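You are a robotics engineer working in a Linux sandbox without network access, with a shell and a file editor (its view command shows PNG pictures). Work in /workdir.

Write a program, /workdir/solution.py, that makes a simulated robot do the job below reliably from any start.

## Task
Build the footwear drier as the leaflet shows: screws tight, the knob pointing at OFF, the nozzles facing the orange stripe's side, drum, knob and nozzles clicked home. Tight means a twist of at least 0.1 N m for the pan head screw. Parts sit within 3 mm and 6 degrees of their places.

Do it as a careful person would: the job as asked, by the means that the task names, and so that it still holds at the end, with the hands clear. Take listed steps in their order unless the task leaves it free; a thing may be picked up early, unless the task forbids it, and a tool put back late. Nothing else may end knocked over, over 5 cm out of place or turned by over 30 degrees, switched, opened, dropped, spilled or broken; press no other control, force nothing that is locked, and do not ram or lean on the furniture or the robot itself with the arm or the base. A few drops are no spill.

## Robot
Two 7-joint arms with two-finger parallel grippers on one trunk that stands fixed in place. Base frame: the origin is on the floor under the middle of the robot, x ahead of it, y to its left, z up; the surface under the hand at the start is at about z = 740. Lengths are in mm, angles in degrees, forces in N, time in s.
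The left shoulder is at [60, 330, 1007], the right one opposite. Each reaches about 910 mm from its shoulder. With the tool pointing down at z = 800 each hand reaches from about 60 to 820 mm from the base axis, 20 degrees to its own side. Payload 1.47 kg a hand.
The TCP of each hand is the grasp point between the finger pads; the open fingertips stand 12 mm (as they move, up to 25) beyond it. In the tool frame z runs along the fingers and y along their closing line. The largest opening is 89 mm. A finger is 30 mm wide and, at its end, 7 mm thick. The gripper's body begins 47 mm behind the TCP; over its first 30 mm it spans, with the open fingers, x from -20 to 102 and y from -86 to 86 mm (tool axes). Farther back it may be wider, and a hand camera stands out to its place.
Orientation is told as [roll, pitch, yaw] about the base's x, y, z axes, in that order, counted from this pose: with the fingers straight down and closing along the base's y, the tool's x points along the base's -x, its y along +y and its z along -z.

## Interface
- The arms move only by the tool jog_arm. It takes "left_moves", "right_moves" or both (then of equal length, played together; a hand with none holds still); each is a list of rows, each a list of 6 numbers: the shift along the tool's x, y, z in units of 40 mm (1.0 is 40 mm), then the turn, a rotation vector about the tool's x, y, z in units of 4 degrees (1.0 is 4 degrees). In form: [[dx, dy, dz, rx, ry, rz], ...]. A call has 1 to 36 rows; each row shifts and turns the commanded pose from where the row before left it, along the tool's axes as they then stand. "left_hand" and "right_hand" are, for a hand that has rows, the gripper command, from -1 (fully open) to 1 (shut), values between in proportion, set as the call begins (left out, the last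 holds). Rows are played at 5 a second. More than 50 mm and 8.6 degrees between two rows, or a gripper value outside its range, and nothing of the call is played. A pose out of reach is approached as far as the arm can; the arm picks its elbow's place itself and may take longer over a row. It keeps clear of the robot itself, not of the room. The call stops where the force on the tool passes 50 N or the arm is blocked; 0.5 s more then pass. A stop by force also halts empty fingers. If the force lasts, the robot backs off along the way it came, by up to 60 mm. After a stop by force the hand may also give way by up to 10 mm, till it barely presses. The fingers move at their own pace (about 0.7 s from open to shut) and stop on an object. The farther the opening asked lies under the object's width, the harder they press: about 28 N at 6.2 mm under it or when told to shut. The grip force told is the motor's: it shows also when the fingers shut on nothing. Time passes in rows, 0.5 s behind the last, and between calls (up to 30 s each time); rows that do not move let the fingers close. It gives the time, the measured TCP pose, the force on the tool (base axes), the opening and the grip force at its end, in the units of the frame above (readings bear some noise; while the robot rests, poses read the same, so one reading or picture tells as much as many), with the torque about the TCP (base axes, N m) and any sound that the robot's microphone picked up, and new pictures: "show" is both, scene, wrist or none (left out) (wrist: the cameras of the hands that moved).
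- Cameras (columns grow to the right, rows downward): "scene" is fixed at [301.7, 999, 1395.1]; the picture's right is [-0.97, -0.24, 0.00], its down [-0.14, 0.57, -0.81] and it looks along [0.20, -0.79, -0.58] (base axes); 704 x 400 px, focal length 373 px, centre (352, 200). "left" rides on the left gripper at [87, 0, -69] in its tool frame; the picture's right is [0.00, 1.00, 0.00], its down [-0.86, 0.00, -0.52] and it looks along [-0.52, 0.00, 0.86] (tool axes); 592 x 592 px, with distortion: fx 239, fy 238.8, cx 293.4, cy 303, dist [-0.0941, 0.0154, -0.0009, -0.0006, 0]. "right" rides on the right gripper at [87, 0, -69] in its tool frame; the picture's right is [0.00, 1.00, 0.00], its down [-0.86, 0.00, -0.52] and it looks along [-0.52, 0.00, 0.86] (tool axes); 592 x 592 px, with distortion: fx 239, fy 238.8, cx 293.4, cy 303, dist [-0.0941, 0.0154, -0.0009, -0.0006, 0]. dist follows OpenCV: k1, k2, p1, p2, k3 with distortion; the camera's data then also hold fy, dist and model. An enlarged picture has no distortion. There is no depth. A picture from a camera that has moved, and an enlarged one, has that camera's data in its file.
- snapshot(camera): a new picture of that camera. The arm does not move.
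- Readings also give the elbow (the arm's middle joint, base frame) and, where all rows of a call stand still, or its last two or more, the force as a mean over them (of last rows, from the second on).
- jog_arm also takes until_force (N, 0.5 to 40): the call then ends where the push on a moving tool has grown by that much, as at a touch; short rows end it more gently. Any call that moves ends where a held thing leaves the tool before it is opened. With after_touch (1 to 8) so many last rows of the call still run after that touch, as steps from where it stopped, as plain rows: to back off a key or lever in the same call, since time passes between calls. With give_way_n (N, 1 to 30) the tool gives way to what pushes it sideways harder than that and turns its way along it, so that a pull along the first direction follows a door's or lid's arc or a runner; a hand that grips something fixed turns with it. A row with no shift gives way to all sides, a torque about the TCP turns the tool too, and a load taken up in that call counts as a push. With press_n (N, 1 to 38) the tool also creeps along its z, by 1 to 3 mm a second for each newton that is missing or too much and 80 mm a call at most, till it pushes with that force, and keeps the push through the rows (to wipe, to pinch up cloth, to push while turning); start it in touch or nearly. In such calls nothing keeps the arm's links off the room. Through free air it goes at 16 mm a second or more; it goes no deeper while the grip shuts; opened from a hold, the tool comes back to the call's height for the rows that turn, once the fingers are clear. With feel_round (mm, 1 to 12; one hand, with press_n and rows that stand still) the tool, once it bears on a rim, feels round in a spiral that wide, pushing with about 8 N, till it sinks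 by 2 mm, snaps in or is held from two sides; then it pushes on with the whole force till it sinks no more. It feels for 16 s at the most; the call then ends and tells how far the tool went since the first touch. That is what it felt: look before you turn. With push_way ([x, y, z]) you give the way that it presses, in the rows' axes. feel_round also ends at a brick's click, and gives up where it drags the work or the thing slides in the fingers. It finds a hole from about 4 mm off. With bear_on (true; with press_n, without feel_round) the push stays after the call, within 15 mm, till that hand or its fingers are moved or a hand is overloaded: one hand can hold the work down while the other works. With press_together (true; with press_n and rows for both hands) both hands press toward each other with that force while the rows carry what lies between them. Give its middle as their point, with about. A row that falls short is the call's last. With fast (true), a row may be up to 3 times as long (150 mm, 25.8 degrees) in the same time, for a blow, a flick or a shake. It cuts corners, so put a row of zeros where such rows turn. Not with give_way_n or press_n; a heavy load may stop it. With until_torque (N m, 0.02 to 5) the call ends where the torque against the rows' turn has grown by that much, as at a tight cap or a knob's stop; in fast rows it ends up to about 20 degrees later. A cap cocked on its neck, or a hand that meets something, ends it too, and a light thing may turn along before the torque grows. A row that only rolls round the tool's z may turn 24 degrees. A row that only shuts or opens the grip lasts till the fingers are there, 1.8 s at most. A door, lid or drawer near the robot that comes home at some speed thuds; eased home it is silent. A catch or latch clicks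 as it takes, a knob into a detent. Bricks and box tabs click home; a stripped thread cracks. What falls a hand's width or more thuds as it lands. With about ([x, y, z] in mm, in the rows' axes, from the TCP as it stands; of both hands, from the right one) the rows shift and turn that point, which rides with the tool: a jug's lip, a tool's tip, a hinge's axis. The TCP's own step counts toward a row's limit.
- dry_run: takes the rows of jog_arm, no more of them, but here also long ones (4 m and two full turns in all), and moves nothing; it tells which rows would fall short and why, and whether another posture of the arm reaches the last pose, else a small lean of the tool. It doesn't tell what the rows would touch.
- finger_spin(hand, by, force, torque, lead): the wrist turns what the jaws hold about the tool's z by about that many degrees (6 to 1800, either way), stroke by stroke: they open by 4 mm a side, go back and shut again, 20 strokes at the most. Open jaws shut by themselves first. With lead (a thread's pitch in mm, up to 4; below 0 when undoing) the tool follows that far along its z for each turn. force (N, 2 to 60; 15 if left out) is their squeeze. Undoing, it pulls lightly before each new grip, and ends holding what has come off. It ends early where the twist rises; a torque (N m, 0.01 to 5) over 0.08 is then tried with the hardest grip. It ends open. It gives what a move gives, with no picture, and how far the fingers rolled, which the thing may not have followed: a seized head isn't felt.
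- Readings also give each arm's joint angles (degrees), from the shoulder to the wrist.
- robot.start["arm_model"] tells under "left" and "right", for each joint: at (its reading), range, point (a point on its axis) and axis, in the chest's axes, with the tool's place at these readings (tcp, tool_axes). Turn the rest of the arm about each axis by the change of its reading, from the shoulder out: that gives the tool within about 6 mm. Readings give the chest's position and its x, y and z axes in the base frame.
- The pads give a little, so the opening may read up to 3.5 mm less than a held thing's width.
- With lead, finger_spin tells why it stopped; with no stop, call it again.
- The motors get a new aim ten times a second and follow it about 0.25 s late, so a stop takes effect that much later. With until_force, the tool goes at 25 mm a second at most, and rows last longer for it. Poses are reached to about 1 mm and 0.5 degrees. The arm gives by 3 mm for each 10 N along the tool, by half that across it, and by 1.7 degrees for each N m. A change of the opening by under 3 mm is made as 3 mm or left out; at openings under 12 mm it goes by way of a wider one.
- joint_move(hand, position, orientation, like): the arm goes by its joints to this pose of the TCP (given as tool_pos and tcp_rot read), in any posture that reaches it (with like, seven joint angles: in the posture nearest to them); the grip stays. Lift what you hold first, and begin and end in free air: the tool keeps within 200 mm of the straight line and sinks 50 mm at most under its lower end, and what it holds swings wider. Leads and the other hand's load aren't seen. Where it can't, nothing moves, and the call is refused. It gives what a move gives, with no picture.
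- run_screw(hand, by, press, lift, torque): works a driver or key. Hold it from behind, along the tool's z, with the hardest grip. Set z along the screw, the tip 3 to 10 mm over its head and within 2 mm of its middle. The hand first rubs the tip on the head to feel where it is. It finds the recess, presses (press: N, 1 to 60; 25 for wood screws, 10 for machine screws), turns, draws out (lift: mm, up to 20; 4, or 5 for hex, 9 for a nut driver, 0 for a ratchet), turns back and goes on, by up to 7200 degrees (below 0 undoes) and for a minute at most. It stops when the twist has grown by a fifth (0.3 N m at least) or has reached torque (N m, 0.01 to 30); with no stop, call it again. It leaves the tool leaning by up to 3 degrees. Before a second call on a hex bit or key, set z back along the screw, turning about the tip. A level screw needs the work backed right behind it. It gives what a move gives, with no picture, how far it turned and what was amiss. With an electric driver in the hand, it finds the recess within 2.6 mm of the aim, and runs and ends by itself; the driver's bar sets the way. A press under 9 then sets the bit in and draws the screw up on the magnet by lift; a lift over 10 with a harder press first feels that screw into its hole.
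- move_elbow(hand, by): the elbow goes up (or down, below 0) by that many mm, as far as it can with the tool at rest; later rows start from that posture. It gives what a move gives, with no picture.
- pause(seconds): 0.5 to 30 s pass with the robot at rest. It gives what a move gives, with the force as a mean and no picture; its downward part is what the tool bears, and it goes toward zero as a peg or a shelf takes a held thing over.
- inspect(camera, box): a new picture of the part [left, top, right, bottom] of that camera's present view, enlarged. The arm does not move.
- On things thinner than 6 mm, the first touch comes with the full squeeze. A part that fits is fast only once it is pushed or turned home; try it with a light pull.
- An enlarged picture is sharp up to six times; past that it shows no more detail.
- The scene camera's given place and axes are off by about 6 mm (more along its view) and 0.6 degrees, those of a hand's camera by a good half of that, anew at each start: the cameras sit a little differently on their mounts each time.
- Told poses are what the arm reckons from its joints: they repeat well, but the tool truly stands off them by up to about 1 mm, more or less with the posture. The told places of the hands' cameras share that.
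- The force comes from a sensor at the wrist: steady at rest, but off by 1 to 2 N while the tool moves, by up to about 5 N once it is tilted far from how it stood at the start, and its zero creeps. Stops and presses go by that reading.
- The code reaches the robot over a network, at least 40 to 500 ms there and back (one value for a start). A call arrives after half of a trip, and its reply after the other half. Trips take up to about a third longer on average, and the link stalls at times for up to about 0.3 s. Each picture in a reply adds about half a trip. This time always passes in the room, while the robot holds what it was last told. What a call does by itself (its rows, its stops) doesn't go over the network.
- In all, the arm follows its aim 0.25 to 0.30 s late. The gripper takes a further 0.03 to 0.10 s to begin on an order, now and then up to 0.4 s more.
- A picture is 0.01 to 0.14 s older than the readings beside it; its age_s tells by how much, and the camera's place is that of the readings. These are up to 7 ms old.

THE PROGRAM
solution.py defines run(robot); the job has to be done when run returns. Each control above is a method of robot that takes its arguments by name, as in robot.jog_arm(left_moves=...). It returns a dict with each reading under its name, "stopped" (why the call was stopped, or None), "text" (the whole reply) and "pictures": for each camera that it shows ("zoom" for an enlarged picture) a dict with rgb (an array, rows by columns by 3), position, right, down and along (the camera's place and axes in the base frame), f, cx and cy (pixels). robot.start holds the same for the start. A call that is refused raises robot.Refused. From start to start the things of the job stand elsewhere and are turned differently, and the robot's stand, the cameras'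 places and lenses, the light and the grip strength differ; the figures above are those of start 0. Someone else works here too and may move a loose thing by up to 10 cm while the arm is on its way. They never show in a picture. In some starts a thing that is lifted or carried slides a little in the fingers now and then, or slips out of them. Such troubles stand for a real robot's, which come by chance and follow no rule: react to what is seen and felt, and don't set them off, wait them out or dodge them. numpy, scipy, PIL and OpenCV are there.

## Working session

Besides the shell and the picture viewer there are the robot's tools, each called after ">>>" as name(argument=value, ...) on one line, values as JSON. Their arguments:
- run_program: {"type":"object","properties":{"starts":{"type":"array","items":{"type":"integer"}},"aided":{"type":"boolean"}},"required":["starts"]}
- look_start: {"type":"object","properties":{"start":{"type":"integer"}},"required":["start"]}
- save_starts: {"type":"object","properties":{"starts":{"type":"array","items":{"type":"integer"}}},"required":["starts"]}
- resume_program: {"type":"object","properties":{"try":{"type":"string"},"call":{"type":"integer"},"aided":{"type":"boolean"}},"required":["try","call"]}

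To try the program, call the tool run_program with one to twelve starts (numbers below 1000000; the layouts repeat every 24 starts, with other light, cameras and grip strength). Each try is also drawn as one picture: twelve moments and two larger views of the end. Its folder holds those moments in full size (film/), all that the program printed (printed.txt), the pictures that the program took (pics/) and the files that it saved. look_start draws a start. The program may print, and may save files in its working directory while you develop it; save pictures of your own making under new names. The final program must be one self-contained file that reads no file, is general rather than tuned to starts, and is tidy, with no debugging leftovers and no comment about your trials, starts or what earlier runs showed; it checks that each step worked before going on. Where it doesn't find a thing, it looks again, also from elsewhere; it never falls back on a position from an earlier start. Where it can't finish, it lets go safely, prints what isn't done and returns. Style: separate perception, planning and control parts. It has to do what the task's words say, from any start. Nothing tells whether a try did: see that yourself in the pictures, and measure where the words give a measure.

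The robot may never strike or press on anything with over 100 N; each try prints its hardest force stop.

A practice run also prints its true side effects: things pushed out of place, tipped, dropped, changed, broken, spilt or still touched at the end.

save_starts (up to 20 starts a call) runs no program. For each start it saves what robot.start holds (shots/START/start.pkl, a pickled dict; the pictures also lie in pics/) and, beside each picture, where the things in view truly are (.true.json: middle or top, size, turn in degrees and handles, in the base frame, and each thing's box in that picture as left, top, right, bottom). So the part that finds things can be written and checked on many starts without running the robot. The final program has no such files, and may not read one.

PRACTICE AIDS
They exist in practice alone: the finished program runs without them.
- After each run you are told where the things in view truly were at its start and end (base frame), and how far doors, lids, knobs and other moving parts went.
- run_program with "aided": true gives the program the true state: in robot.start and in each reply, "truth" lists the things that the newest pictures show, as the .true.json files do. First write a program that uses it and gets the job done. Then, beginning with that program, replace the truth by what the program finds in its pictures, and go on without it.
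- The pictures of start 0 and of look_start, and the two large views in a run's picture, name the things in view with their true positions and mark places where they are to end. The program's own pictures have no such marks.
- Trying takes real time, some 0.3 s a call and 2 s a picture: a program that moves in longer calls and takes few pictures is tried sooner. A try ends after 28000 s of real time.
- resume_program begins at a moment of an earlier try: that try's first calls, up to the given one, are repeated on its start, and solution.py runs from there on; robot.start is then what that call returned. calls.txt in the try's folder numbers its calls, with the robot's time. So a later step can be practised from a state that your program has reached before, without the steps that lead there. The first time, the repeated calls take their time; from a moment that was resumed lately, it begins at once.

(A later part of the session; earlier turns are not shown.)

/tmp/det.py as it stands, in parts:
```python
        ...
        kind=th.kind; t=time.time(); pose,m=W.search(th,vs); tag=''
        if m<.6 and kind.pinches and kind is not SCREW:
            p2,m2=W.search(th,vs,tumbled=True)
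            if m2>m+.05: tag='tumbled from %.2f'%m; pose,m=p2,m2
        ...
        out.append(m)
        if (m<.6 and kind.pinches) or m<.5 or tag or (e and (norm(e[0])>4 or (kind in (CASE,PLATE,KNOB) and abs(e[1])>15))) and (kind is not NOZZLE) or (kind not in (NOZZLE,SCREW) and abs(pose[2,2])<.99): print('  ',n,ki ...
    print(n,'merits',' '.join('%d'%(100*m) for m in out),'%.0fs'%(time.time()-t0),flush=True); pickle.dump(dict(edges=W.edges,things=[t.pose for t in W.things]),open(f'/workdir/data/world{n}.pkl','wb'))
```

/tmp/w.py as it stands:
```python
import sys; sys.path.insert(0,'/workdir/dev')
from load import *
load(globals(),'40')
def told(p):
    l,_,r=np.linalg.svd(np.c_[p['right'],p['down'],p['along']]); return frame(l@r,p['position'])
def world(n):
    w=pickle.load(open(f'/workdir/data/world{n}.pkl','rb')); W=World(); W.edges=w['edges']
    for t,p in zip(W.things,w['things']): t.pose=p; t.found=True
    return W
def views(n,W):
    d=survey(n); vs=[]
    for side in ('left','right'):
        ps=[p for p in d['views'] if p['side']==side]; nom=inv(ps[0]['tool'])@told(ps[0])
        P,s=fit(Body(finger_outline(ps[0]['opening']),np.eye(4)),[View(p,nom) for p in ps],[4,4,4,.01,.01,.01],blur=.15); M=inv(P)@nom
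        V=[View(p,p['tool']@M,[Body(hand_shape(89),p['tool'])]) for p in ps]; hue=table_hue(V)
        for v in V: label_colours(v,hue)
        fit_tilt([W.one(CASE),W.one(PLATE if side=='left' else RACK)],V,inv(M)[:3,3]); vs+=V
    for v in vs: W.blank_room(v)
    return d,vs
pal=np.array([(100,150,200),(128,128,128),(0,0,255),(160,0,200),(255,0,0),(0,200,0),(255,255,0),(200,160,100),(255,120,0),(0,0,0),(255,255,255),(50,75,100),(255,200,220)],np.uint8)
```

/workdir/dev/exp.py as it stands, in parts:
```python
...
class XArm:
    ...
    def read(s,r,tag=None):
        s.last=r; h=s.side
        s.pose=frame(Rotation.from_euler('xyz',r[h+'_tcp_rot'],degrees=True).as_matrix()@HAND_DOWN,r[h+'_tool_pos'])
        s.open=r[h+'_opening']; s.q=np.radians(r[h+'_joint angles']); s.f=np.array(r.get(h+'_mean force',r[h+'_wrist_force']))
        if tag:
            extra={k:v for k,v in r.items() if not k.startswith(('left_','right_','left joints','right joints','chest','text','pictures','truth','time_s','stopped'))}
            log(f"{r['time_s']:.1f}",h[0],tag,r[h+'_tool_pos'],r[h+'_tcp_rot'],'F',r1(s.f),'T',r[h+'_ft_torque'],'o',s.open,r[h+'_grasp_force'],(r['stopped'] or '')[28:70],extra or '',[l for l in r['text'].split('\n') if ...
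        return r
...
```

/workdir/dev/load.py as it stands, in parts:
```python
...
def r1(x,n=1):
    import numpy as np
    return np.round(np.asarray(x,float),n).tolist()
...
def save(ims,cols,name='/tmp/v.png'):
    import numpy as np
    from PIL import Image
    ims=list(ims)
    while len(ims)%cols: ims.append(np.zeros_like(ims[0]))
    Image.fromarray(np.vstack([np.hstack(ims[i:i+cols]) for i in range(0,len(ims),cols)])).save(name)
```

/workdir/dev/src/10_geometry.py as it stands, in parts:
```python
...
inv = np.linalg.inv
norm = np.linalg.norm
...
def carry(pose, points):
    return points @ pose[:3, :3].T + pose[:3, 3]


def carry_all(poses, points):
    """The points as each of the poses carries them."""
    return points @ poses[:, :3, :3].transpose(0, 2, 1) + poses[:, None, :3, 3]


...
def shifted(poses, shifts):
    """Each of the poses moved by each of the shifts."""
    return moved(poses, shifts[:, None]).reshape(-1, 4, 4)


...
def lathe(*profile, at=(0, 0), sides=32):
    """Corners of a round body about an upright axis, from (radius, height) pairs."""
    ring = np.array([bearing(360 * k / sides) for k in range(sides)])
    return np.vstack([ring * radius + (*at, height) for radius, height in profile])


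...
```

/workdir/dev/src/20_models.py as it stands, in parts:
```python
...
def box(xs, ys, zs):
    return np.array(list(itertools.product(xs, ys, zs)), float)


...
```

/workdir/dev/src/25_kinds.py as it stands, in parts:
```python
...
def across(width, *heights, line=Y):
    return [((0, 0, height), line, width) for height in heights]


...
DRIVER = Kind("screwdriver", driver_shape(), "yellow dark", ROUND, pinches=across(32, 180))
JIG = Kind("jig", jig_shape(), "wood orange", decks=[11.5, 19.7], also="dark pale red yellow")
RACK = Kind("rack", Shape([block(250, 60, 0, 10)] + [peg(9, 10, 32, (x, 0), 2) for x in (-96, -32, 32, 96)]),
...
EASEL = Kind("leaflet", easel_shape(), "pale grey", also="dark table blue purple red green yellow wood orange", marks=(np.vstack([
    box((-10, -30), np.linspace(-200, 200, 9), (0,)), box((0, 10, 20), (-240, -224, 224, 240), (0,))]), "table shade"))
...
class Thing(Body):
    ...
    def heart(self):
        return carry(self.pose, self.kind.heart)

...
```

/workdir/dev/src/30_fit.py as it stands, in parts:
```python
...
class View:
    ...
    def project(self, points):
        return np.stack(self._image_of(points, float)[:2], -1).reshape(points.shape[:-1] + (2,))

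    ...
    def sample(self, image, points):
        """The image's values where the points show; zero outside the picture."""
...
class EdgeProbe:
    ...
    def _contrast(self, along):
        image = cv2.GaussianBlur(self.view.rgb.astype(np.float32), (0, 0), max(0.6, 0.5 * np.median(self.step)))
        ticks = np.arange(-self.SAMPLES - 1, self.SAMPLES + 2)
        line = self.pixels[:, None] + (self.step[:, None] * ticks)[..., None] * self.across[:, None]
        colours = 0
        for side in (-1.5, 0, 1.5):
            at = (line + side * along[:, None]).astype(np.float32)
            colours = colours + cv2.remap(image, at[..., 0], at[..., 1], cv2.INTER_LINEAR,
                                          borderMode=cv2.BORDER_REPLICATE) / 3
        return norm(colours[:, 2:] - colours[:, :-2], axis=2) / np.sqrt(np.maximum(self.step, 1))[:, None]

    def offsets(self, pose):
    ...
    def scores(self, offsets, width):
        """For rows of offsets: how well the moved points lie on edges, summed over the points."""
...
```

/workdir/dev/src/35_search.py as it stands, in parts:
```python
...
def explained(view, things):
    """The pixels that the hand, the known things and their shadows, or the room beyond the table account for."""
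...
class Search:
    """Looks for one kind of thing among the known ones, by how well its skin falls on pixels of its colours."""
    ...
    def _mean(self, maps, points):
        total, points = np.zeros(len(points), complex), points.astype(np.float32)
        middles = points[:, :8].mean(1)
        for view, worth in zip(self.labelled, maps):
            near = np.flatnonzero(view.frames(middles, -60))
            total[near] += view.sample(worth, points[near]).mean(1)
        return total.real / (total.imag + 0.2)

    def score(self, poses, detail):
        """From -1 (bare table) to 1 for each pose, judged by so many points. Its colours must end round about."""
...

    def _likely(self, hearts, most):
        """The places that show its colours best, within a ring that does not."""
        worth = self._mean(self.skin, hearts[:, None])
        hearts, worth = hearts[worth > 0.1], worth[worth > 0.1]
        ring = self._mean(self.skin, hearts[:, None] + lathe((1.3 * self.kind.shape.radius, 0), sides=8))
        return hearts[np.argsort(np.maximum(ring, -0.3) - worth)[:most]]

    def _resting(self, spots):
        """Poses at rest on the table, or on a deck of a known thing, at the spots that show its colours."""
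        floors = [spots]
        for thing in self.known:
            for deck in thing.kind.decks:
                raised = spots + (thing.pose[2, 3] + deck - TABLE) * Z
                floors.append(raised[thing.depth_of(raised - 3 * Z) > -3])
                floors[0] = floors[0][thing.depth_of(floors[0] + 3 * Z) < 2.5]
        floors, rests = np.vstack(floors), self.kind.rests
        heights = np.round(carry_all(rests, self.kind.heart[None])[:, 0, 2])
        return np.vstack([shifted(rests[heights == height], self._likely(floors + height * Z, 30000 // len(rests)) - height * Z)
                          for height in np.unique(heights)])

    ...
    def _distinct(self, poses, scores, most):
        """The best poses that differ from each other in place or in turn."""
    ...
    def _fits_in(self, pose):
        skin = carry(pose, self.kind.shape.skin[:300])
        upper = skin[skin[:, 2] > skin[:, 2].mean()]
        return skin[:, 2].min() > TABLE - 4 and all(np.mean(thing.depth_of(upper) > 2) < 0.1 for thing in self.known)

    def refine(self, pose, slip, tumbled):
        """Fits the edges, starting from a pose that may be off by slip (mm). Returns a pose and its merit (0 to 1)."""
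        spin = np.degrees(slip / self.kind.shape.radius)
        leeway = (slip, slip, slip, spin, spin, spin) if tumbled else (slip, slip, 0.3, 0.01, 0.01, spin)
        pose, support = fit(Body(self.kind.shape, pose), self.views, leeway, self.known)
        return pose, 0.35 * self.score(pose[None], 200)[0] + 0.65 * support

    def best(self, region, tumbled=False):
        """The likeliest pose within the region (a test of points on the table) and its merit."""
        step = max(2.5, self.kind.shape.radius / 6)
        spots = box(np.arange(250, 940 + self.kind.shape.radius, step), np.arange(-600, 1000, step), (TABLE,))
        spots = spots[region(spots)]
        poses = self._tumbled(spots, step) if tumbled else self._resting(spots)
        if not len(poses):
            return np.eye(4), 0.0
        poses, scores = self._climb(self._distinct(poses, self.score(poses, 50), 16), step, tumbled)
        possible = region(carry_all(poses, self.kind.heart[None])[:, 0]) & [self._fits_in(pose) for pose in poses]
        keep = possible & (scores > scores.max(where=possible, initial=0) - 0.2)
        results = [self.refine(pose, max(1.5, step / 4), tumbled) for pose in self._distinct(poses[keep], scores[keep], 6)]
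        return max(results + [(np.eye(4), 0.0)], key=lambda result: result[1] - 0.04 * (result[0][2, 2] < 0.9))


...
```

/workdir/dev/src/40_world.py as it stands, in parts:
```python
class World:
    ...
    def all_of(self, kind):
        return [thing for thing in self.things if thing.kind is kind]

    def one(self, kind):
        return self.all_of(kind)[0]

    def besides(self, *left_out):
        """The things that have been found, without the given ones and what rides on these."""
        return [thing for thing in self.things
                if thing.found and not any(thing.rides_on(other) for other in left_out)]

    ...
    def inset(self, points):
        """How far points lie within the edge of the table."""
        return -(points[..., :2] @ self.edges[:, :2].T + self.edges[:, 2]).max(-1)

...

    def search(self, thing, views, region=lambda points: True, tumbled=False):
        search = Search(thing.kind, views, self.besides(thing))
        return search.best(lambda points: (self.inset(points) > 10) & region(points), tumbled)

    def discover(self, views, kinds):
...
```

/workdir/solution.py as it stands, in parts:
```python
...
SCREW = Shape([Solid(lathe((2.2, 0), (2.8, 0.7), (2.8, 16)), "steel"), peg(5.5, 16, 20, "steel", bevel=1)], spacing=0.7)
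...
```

```bash
cd /workdir; cat > /tmp/t.py <<'E'
exec(open('/tmp/w.py').read())
rows=[]
for n,c in ((1,(492,552,756)),(3,(513,481,756)),(11,(437,522,756)),(2,(574,720,744))):
    W=world(n); d,vs=views(n,W)
    print([r1(t.centre,0) for t in W.all_of(SCREW)])
    for t in W.all_of(SCREW): t.found=False
    S=Search(SCREW,vs,W.besides()); ims=[]; c=np.array(c,float)
    P=shifted(SCREW.rests[:24],box(np.arange(-4,5)+c[0],np.arange(-4,5)+c[1],(c[2]-4.3,)))
    sc=S.score(P,200); k=sc.argmax(); print(n,c,sc.max(),S._mean(S.skin,c[None,None]),S.refine(P[k],1.5,False)[1],S._fits_in(P[k]),[r1(v.sample(w,c[None]).real,2)[0] for v,w in zip(vs,S.skin)])
    for v in vs[:3]:
        u=np.clip(v.project(c).astype(int),30,561); ims+=[cv2.resize(im[u[1]-30:u[1]+30,u[0]-30:u[0]+30],None,fx=3,fy=3,interpolation=cv2.INTER_NEAREST) for im in (v.rgb,pal[v.labels],pal[np.where(explained(v,W.besides()),12,v.labels)])]
    rows.append(np.hstack(ims))
save(rows,1)
E
python /tmp/t.py
```

```text
[[446.0, 477.0, 744.0], [746.0, 74.0, 744.0]]
1 [492. 552. 756.] 0.46343166408815956 [0.47606852] 0.6201832892286195 True [0.01, 0.02, 0.8, 0.0, 0.78, 0.63, 0.0, 0.0, 0.0, 0.0]
[[453.0, 646.0, 744.0], [935.0, -2.0, 744.0]]
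3 [513. 481. 756.] 0.4918082239853747 [0.67594936] 0.6789084246365521 True [0.0, 0.75, 0.78, 0.0, 0.46, 0.77, 0.74, 0.0, 0.0, 0.0]
[[364.0, 458.0, 744.0], [675.0, -192.0, 744.0]]
11 [437. 522. 756.] 0.4015345050949664 [0.43431673] 0.6410204057415214 True [0.0, 0.29, 0.74, 0.0, 0.33, 0.24, 0.0, 0.0, 0.0, 0.0]
[[573.0, 721.0, 744.0], [872.0, 200.0, 744.0]]
2 [574. 720. 744.] 0.6592837244856261 [0.94387118] 0.54647701654712 True [0.98, 1.0, 0.99, 1.0, 0.0, 0.0, 0.0, 0.0, 0.0, 0.0]
```

View /tmp/v.png

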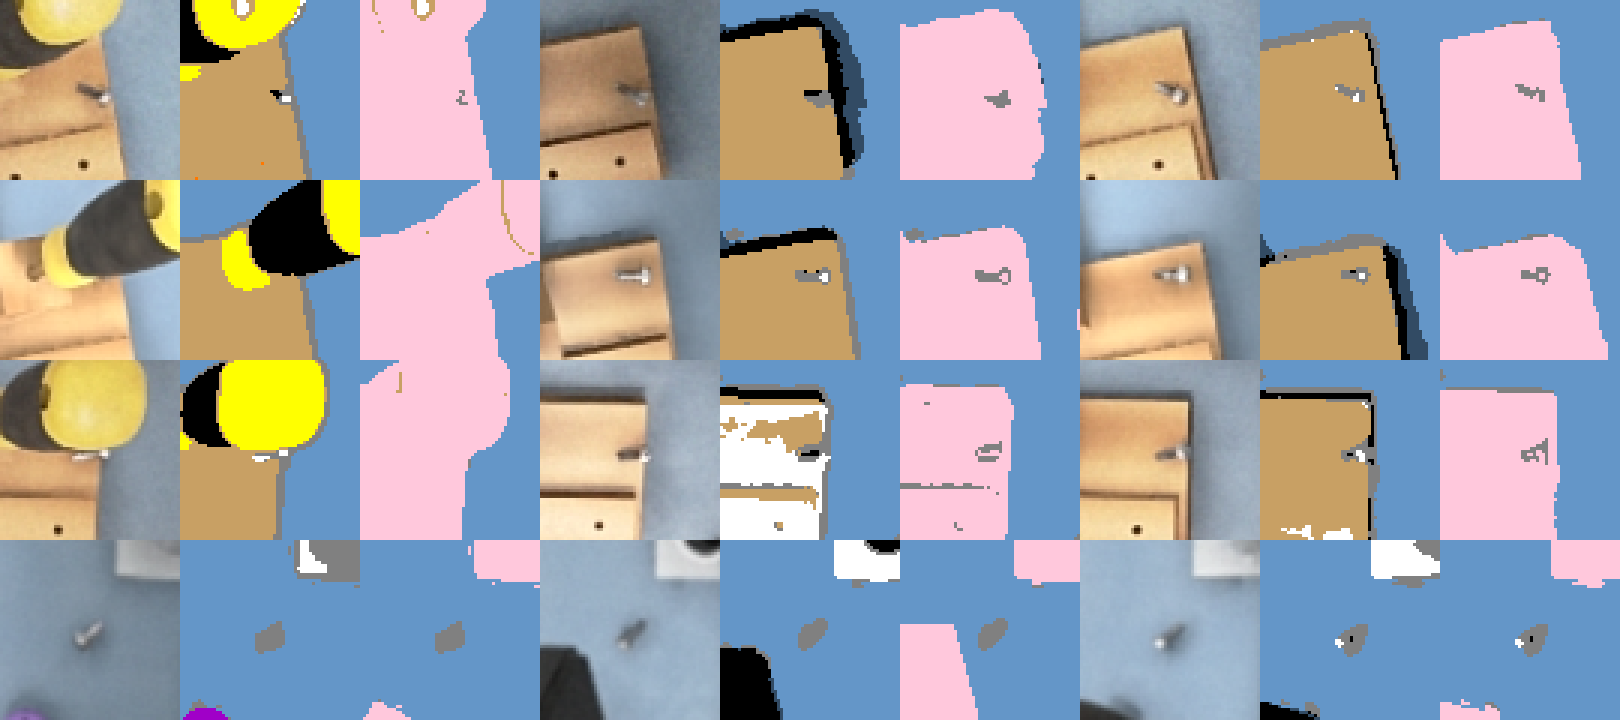

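```bash
cd /workdir; python - <<'E'
p='/workdir/dev/src/25_kinds.py'; s=open(p).read()
s=s.replace('also="dark pale red yellow"','also="pale red yellow"')
open(p,'w').write(s)
p='/workdir/dev/src/30_fit.py'; s=open(p).read()
s=s.replace('''        image = cv2.GaussianBlur(self.view.rgb.astype(np.float32), (0, 0), max(0.6, 0.5 * np.median(self.step)))
        ticks = np.arange(-self.SAMPLES - 1, self.SAMPLES + 2)
        line = self.pixels[:, None] + (self.step[:, None] * ticks)[..., None] * self.across[:, None]
        colours = 0
        for side in (-1.5, 0, 1.5):
            at = (line + side * along[:, None]).astype(np.float32)
''','''        ticks = np.arange(-self.SAMPLES - 1, self.SAMPLES + 2)
        line = self.pixels[:, None] + (self.step[:, None] * ticks)[..., None] * self.across[:, None]
        low, high = np.maximum(line.min((0, 1)) - 5, 0).astype(int), (line.max((0, 1)) + 6).astype(int)
        image = self.view.rgb[low[1]:high[1], low[0]:high[0]].astype(np.float32)
        image = cv2.GaussianBlur(image, (0, 0), max(0.6, 0.5 * np.median(self.step)))
        colours = 0
        for side in (-1.5, 0, 1.5):
            at = (line + side * along[:, None] - low).astype(np.float32)
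''')
open(p,'w').write(s)
p='/workdir/dev/src/35_search.py'; s=open(p).read()
s=s.replace('''        keep = possible & (scores > scores.max(where=possible, initial=0) - 0.2)
        results = [self.refine(pose, max(1.5, step / 4), tumbled) for pose in self._distinct(poses[keep], scores[keep], 6)]
''','''        slack, most = (0.4, 14) if self.kind is SCREW else (0.2, 6)
        keep = possible & (scores > scores.max(where=possible, initial=0) - slack)
        results = [self.refine(pose, max(1.5, step / 4), tumbled)
                   for pose in self._distinct(poses[keep], scores[keep], most)]
''').replace("self.score(poses, 50), 16)","self.score(poses, 50), 20)")
open(p,'w').write(s)
p='/workdir/dev/src/40_world.py'; s=open(p).read()
s=s.replace('''    def search(self, thing, views, region=lambda points: True, tumbled=False):
        search = Search(thing.kind, views, self.besides(thing))
        return search.best(lambda points: (self.inset(points) > 10) & region(points), tumbled)
''','''    def open_ground(self, points):
        """Which points lie over the table and not behind the leaflet."""
        open_ = self.inset(points) > 5
        if self.one(EASEL).found:
            local = carry(inv(self.one(EASEL).pose), points)
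            open_ &= (local[:, 0] < 0) | (np.abs(local[:, 1]) > 215)
        return open_

    def search(self, thing, views, region=lambda points: True, tumbled=False):
        search = Search(thing.kind, views, self.besides(thing))
        return search.best(lambda points: self.open_ground(points) & region(points), tumbled)
''')
open(p,'w').write(s)
s=open('/tmp/det.py').read()
s=s.replace("p2,m2=W.search(th,vs,tumbled=True)","c0=carry(pose,kind.heart); p2,m2=max([W.search(th,vs,lambda p:norm((p-c0)[:,:2],axis=1)<60,tumbled=True),W.search(th,vs,tumbled=True)],key=lambda r:r[1])").replace("if m<.6 and kind.pinches and kind is not SCREW","if m<.6 and kind.pinches and kind not in (SCREW,DRIVER)").replace("(m<.6 and kind.pinches)","(m<.55 and kind.pinches)")
open('/tmp/det.py','w').write(s)
E
(python /tmp/det.py 1 2 > /tmp/a.txt 2>&1 &  python /tmp/det.py 3 11 > /tmp/b.txt 2>&1; wait); cat /tmp/a.txt /tmp/b.txt
```

```text
   1 short pipe [708.0, 71.0, 784.0] [-0.0, 0.7, 0.7] 0.78 ([-0.0, 0.0, 1.0], 158) tumbled from 0.46 1.6s
1 merits 73 73 79 60 76 65 73 66 80 77 80 79 79 77 78 76 72 73 81 71 77 74 68 64 28s
   2 screw [865.0, 201.0, 744.0] [-1.0, 0.2, 0.2] 0.51 ([360.0, -320.0, 0.0], -105)  1.9s
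2 merits 77 68 78 58 71 59 72 67 80 78 78 77 77 73 75 73 74 71 80 64 72 73 63 50 23s
3 merits 79 75 79 63 73 59 74 69 77 72 82 80 79 82 80 79 76 71 81 69 78 72 69 64 23s
   11 screw [682.0, -181.0, 744.0] [0.1, -1.0, 0.2] 0.44 ([317.0, -638.0, -0.0], -13)  2.0s
11 merits 74 77 81 52 67 59 75 67 81 79 82 77 79 79 78 76 75 75 84 69 75 73 65 44 27s
```

```bash
cd /workdir; cat > /tmp/t.py <<'E'
exec(open('/tmp/w.py').read())
rows=[]
for n,c in ((11,(437,522,756)),(2,(505,521,744))):
    W=world(n); d,vs=views(n,W)
    W.all_of(SCREW)[1].found=False
    S=Search(SCREW,vs,W.besides()); ims=[]; c=np.array(c,float)
    P=shifted(SCREW.rests[:24],box(np.arange(-4,5)+c[0],np.arange(-4,5)+c[1],(c[2]-4.3,)))
    sc=S.score(P,200); k=sc.argmax(); print(n,c,sc.max(),S._mean(S.skin,c[None,None]),S.refine(P[k],1.5,False)[1],S._fits_in(P[k]),[r1(v.sample(w,c[None]).real,2)[0] for v,w in zip(vs,S.skin)])
    spots=box(np.arange(250,950,2.5),np.arange(-600,1000,2.5),(740,)); spots=spots[W.open_ground(spots)]
    ps=S._resting(spots); h=carry_all(ps,SCREW.heart[None])[:,0]; s=S.score(ps,50); near=norm(h-c,axis=1)<8; print(len(ps),near.sum(),s[near].max(initial=-9))
    D=S._distinct(ps,s,20); print([(r1(carry(p,SCREW.heart),0),r1(S.score(p[None],50)[0],2)) for p in D])
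    for v in vs[:3]:
        u=np.clip(v.project(c).astype(int),30,561); ims+=[cv2.resize(im[u[1]-30:u[1]+30,u[0]-30:u[0]+30],None,fx=3,fy=3,interpolation=cv2.INTER_NEAREST) for im in (v.rgb,pal[v.labels],pal[np.where(explained(v,W.besides()),12,v.labels)])]
    rows.append(np.hstack(ims))
save(rows,1)
E
python /tmp/t.py
```

```text
11 [437. 522. 756.] 0.44358879594693423 [0.56278388] 0.6549090140202771 True [0.0, 0.99, 0.8, 0.0, 0.33, 0.24, 0.0, 0.0, 0.0, 0.0]
29978 388 0.49829822668171525
[([725.0, 95.0, 745.0], 0.61), ([682.0, -190.0, 745.0], 0.61), ([730.0, 175.0, 745.0], 0.6), ([730.0, 190.0, 745.0], 0.59), ([728.0, 145.0, 745.0], 0.59), ([730.0, 205.0, 745.0], 0.59), ([728.0, 130.0, 745.0], 0.58), ([728.0, 160.0, 745.0], 0.58), ([722.0, 80.0, 745.0], 0.58), ([725.0, 110.0, 745.0], 0.57), ([725.0, 95.0, 745.0], 0.59), ([728.0, 128.0, 745.0], 0.58), ([730.0, 175.0, 745.0], 0.57), ([730.0, 210.0, 745.0], 0.57), ([685.0, -185.0, 745.0], 0.57), ([730.0, 160.0, 745.0], 0.57), ([728.0, 110.0, 745.0], 0.57), ([728.0, 145.0, 745.0], 0.57), ([722.0, 80.0, 745.0], 0.57), ([732.0, 190.0, 745.0], 0.56)]
2 [505. 521. 744.] 0.47831140589295773 [0.86088257] 0.5682986238172074 True [0.99, 0.99, 0.96, 0.0, 0.98, 1.0, 0.0, 0.0, 0.0, 0.0]
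29978 594 0.4629111969680117
[([892.0, 200.0, 745.0], 0.72), ([932.0, 192.0, 745.0], 0.72), ([918.0, 195.0, 745.0], 0.72), ([872.0, 202.0, 745.0], 0.71), ([948.0, 190.0, 745.0], 0.7), ([902.0, 198.0, 745.0], 0.72), ([888.0, 200.0, 745.0], 0.71), ([868.0, 202.0, 745.0], 0.69), ([918.0, 195.0, 745.0], 0.68), ([948.0, 190.0, 745.0], 0.68), ([932.0, 192.0, 745.0], 0.67), ([868.0, 202.0, 745.0], 0.69), ([888.0, 200.0, 745.0], 0.68), ([908.0, 198.0, 745.0], 0.72), ([848.0, 205.0, 745.0], 0.58), ([932.0, 190.0, 745.0], 0.65), ([902.0, 198.0, 745.0], 0.68), ([948.0, 188.0, 745.0], 0.63), ([870.0, 202.0, 745.0], 0.67), ([848.0, 205.0, 745.0], 0.58)]
```

```bash
cd /workdir; python - <<'E'
p='/workdir/dev/src/35_search.py'; s=open(p).read()
i=s.index('    def _likely'); j=s.index('    def _resting')
s=s[:i]+'''    def _likely(self, hearts, most):
        """The places that show its colours best, within a ring that does not. A screw must be a speck on its own."""
        worth = self._mean(self.skin, hearts[:, None])
        hearts, worth = hearts[worth > 0.1], worth[worth > 0.1]
        ring = hearts[:, None] + lathe((1.5 * self.kind.shape.radius, 0), sides=16)
        ring = self._mean(self.skin, ring.reshape(-1, 1, 3)).reshape(-1, 16)
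        contrast = worth - np.maximum(ring.max(1) if self.kind is SCREW else ring.mean(1), -0.3)
        best = np.argsort(-contrast)[:most]
        return hearts[best[(contrast[best] > 0.15) | (self.kind is not SCREW)]]

'''+s[j:]
open(p,'w').write(s)
E
(python /tmp/det.py 0 1 2 3 4 5 12 14 16 18 20 22 > /tmp/a.txt 2>&1 &  python /tmp/det.py 6 7 8 9 10 11 13 15 17 19 21 23 > /tmp/b.txt 2>&1; wait); cat /tmp/a.txt /tmp/b.txt
```

```text
0 merits 76 73 79 62 77 60 71 70 85 79 81 83 83 82 76 74 79 70 80 70 75 76 67 66 26s
   1 short pipe [708.0, 71.0, 784.0] [-0.0, 0.7, 0.7] 0.78 ([-0.0, 0.0, 1.0], 158) tumbled from 0.46 1.5s
1 merits 73 73 79 60 76 65 73 66 80 77 80 79 79 77 78 76 72 73 81 71 77 74 68 64 26s
2 merits 77 68 78 58 71 59 72 67 80 78 78 77 77 73 75 73 74 71 80 64 72 73 63 56 23s
3 merits 79 75 79 63 73 59 74 69 77 72 82 80 79 82 80 79 76 71 81 69 78 72 69 64 24s
   4 leaflet [897.0, 268.0, 876.0] [0.0, 0.0, 1.0] 0.49   0.4s
   4 screwdriver [487.0, 620.0, 856.0] [-0.0, -0.0, 1.0] 0.55   0.4s
4 merits 48 70 75 51 67 54 67 63 74 69 71 69 67 65 72 66 78 68 66 66 70 68 64 63 26s
5 merits 78 66 74 60 72 62 66 61 76 76 75 77 77 75 73 72 74 69 75 67 71 70 61 59 27s
Traceback (most recent call last):
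  File "/tmp/det.py", line 19, in <module>
    tl=fit_tilt(bs,V[side],inv(M[side])[:3,3])
  File "/workdir/dev/src/30_fit.py", line 182, in fit_tilt
    slopes = np.vstack([np.c_[np.kron(np.eye(len(bodies))[index], probe.slopes(poses[index], bodies[index].centre)),
             ~~~~~~~~~^^^^^^^^^^^^^^^^^^^^^^^^^^^^^^^^^^^^^^^^^^^^^^^^^^^^^^^^^^^^^^^^^^^^^^^^^^^^^^^^^^^^^^^^^^^^^^
ValueError: need at least one array to concatenate
6 merits 72 76 80 64 75 67 77 75 76 76 82 80 83 81 80 77 76 72 82 72 79 74 66 61 23s
7 merits 79 74 81 64 75 67 73 70 83 81 82 82 81 80 76 75 78 77 85 71 78 74 69 65 21s
8 merits 74 73 79 65 76 60 73 71 80 80 82 81 78 77 79 74 82 67 78 71 77 71 67 65 26s
9 merits 62 71 78 62 73 66 74 72 81 76 78 77 74 77 74 74 76 71 79 73 74 70 61 61 27s
10 merits 68 75 78 61 76 63 72 68 82 71 80 82 79 74 72 72 77 73 84 72 76 75 66 65 26s
   11 screw [437.0, 519.0, 749.0] [0.0, 0.0, 1.0] 0.61 ([-0.0, -3.0, -7.0], -100)  1.4s
11 merits 74 77 81 52 67 59 75 67 81 79 82 77 79 79 78 76 75 75 84 69 75 73 61 64 29s
   13 leaflet [916.0, 251.0, 876.0] [0.0, -0.0, 1.0] 0.44   0.4s
   13 rack [775.0, -8.0, 756.0] [-0.0, -0.0, 1.0] 0.49   0.5s
   13 pod [495.0, 270.0, 754.0] [-0.9, 0.5, 0.0] 0.63 ([4.0, 3.0, 2.0], -88)  0.9s
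   13 screw [522.0, 669.0, 745.0] [0.4, 0.9, 0.2] 0.52 ([3.0, -1.0, 1.0], 175)  1.5s
   13 screw [835.0, 68.0, 745.0] [-0.4, -0.9, 0.2] 0.51 ([316.0, -602.0, 1.0], -6)  1.4s
13 merits 43 67 71 48 58 56 64 58 76 74 73 70 70 64 69 68 65 70 72 62 70 61 52 51 30s
   15 screwdriver [507.0, 584.0, 856.0] [-0.0, -0.0, 1.0] 0.36   0.5s
   15 long pipe [762.0, -179.0, 820.0] [-0.0, -0.0, 1.0] 0.69 ([2.0, -3.0, -10.0], 84)  0.3s
   15 long pipe [763.0, -115.0, 828.0] [0.0, -0.0, 1.0] 0.65 ([3.0, -3.0, -2.0], 71)  0.3s
   15 short pipe [853.0, 5.0, 753.0] [1.0, -0.1, -0.0] 0.76 ([0.0, -0.0, -0.0], 93)  0.8s
   15 short pipe [461.0, 6.0, 790.0] [-0.0, 0.0, 1.0] 0.65 ([4.0, 3.0, 0.0], 123)  0.7s
   15 nozzle [561.0, -281.0, 755.0] [-0.4, -0.9, -0.0] 0.5 ([-121.0, -323.0, -9.0], 63)  2.8s
   15 filter [508.0, 101.0, 760.0] [-0.0, -0.0, 1.0] 0.61 ([6.0, 1.0, 0.0], -1)  0.8s
   15 motor [514.0, -64.0, 756.0] [-0.0, -0.0, 1.0] 0.68 ([4.0, -1.0, 1.0], 109)  1.3s
   15 screw [455.0, 557.0, 762.0] [-0.0, 0.0, 1.0] 0.5 ([0.0, 1.0, -0.0], 99)  1.9s
15 merits 59 64 70 54 61 36 68 64 76 65 68 63 66 50 72 67 61 63 70 61 68 62 55 50 33s
   17 leaflet [872.0, 72.0, 876.0] [0.0, -0.0, 1.0] 0.5   0.5s
   17 rack [669.0, -195.0, 756.0] [-0.0, -0.0, 1.0] 0.49   0.4s
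   17 jig [393.0, 466.0, 784.0] [-0.0, 0.0, 1.0] 0.43   1.6s
   17 screwdriver [412.0, 498.0, 855.0] [-0.0, -0.0, 1.0] 0.32   0.6s
   17 long pipe [675.0, -240.0, 829.0] [0.0, -0.0, 1.0] 0.63 ([7.0, -12.0, -1.0], 79)  0.4s
   17 long pipe [670.0, -304.0, 827.0] [-0.0, 0.0, -1.0] 0.59 ([6.0, -12.0, -3.0], 9) tumbled from 0.53 1.3s
   17 short pipe [593.0, -323.0, 790.0] [-0.0, -0.0, 1.0] 0.67 ([2.0, -9.0, -0.0], 25)  0.7s
   17 short pipe [712.0, -423.0, 842.0] [-0.9, 0.3, 0.0] 0.46 ([121.0, -109.0, 52.0], 98) tumbled from 0.31 1.9s
   17 nozzle [540.0, -60.0, 763.0] [-0.0, -0.0, 1.0] 0.55 ([14.0, -4.0, -1.0], -3)  2.8s
   17 heater [436.0, -136.0, 760.0] [-0.0, -0.0, 1.0] 0.59 ([8.0, -1.0, 0.0], -4)  5.1s
   17 heater [443.0, 13.0, 760.0] [-0.0, -0.0, 1.0] 0.52 ([15.0, 2.0, 0.0], 1)  4.8s
   17 filter [416.0, -91.0, 760.0] [0.0, -0.0, 1.0] 0.55 ([10.0, -4.0, 0.0], 178)  3.7s
   17 timer [512.0, 266.0, 772.0] [-0.0, 0.0, 1.0] 0.43 ([-1.0, 0.0, 1.0], -90)  2.9s
   17 pod [476.0, 171.0, 752.0] [0.0, -0.0, 1.0] 0.43 ([-1.0, 0.0, 0.0], 10)  4.4s
   17 motor [511.0, 108.0, 758.0] [-1.0, 0.3, -0.0] 0.47 ([143.0, -94.0, 3.0], -102)  5.9s
   17 knob [379.0, 198.0, 749.0] [0.0, 0.0, 1.0] 0.45 ([-6.0, -172.0, 1.0], 136)  5.7s
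   17 screw [680.0, -337.0, 750.0] [-0.0, -0.0, 1.0] 0.47 ([186.0, -880.0, 6.0], -175)  1.8s
   17 screw [763.0, -106.0, 745.0] [0.0, -1.0, 0.2] 0.39 ([269.0, -649.0, 1.0], 108)  1.8s
17 merits 49 61 64 48 43 31 62 59 67 46 67 63 61 54 59 51 54 43 59 42 46 44 46 38 61s
   19 screwdriver [469.0, 574.0, 856.0] [-0.0, -0.0, 1.0] 0.54   0.6s
   19 screw [453.0, 512.0, 749.0] [-0.0, -0.0, 1.0] 0.5 ([-3.0, 2.0, -7.0], 19)  1.8s
19 merits 57 66 70 54 64 54 68 59 75 75 72 72 67 69 73 69 75 73 77 67 73 68 56 50 34s
   21 rack [710.0, -130.0, 756.0] [0.0, 0.0, 1.0] 0.5   0.4s
   21 jig [476.0, 496.0, 782.0] [0.0, -0.0, 1.0] 0.44   1.5s
   21 screwdriver [494.0, 533.0, 855.0] [-0.0, 0.0, 1.0] 0.46   0.6s
   21 long pipe [716.0, -166.0, 834.0] [0.0, -0.0, -1.0] 0.65 ([6.0, -4.0, 4.0], 14) tumbled from 0.60 1.3s
   21 long pipe [714.0, -230.0, 835.0] [0.0, -0.0, -1.0] 0.54 ([4.0, -4.0, 5.0], 28) tumbled from 0.47 1.4s
   21 short pipe [915.0, -215.0, 789.0] [-0.0, 0.0, 1.0] 0.66 ([7.0, -7.0, -1.0], -135)  0.8s
   21 short pipe [821.0, -156.0, 798.0] [0.0, -0.0, -1.0] 0.61 ([6.0, -6.0, 8.0], -148) tumbled from 0.54 2.0s
   21 nozzle [702.0, -308.0, 764.0] [0.0, -0.0, 1.0] 0.36 ([155.0, -316.0, 9.0], -47)  3.0s
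   21 heater [620.0, -108.0, 760.0] [0.0, -0.0, 1.0] 0.63 ([1.0, -5.0, -0.0], -178)  1.1s
   21 heater [471.0, -109.0, 761.0] [-0.0, -0.0, 1.0] 0.61 ([8.0, -3.0, 1.0], 179)  1.1s
   21 filter [458.0, 25.0, 762.0] [0.0, -0.0, 1.0] 0.62 ([9.0, -2.0, 2.0], -180)  0.9s
   21 timer [524.0, -247.0, 772.0] [-0.0, 0.0, 1.0] 0.6 ([6.0, -3.0, 1.0], -91)  2.5s
   21 pod [460.0, 311.0, 754.0] [-0.9, 0.4, -0.0] 0.45 ([13.0, -4.0, 2.0], 157)  3.8s
   21 knob [412.0, 217.0, 749.0] [-0.0, 0.0, 1.0] 0.51 ([-3.0, 1.0, 1.0], 3)  5.5s
   21 screw [637.0, -243.0, 743.0] [0.8, -0.5, 0.2] 0.72 ([152.0, -623.0, -1.0], 42)  1.8s
   21 screw [474.0, 610.0, 744.0] [1.0, -0.2, 0.2] 0.53 ([0.0, -1.0, -0.0], -174)  1.8s
21 merits 60 62 69 49 44 45 65 54 66 60 61 62 59 35 62 61 62 59 68 45 61 50 72 53 45s
Traceback (most recent call last):
  File "/tmp/det.py", line 19, in <module>
    tl=fit_tilt(bs,V[side],inv(M[side])[:3,3])
  File "/workdir/dev/src/30_fit.py", line 182, in fit_tilt
    slopes = np.vstack([np.c_[np.kron(np.eye(len(bodies))[index], probe.slopes(poses[index], bodies[index].centre)),
             ~~~~~~~~~^^^^^^^^^^^^^^^^^^^^^^^^^^^^^^^^^^^^^^^^^^^^^^^^^^^^^^^^^^^^^^^^^^^^^^^^^^^^^^^^^^^^^^^^^^^^^^
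ValueError: need at least one array to concatenate
```

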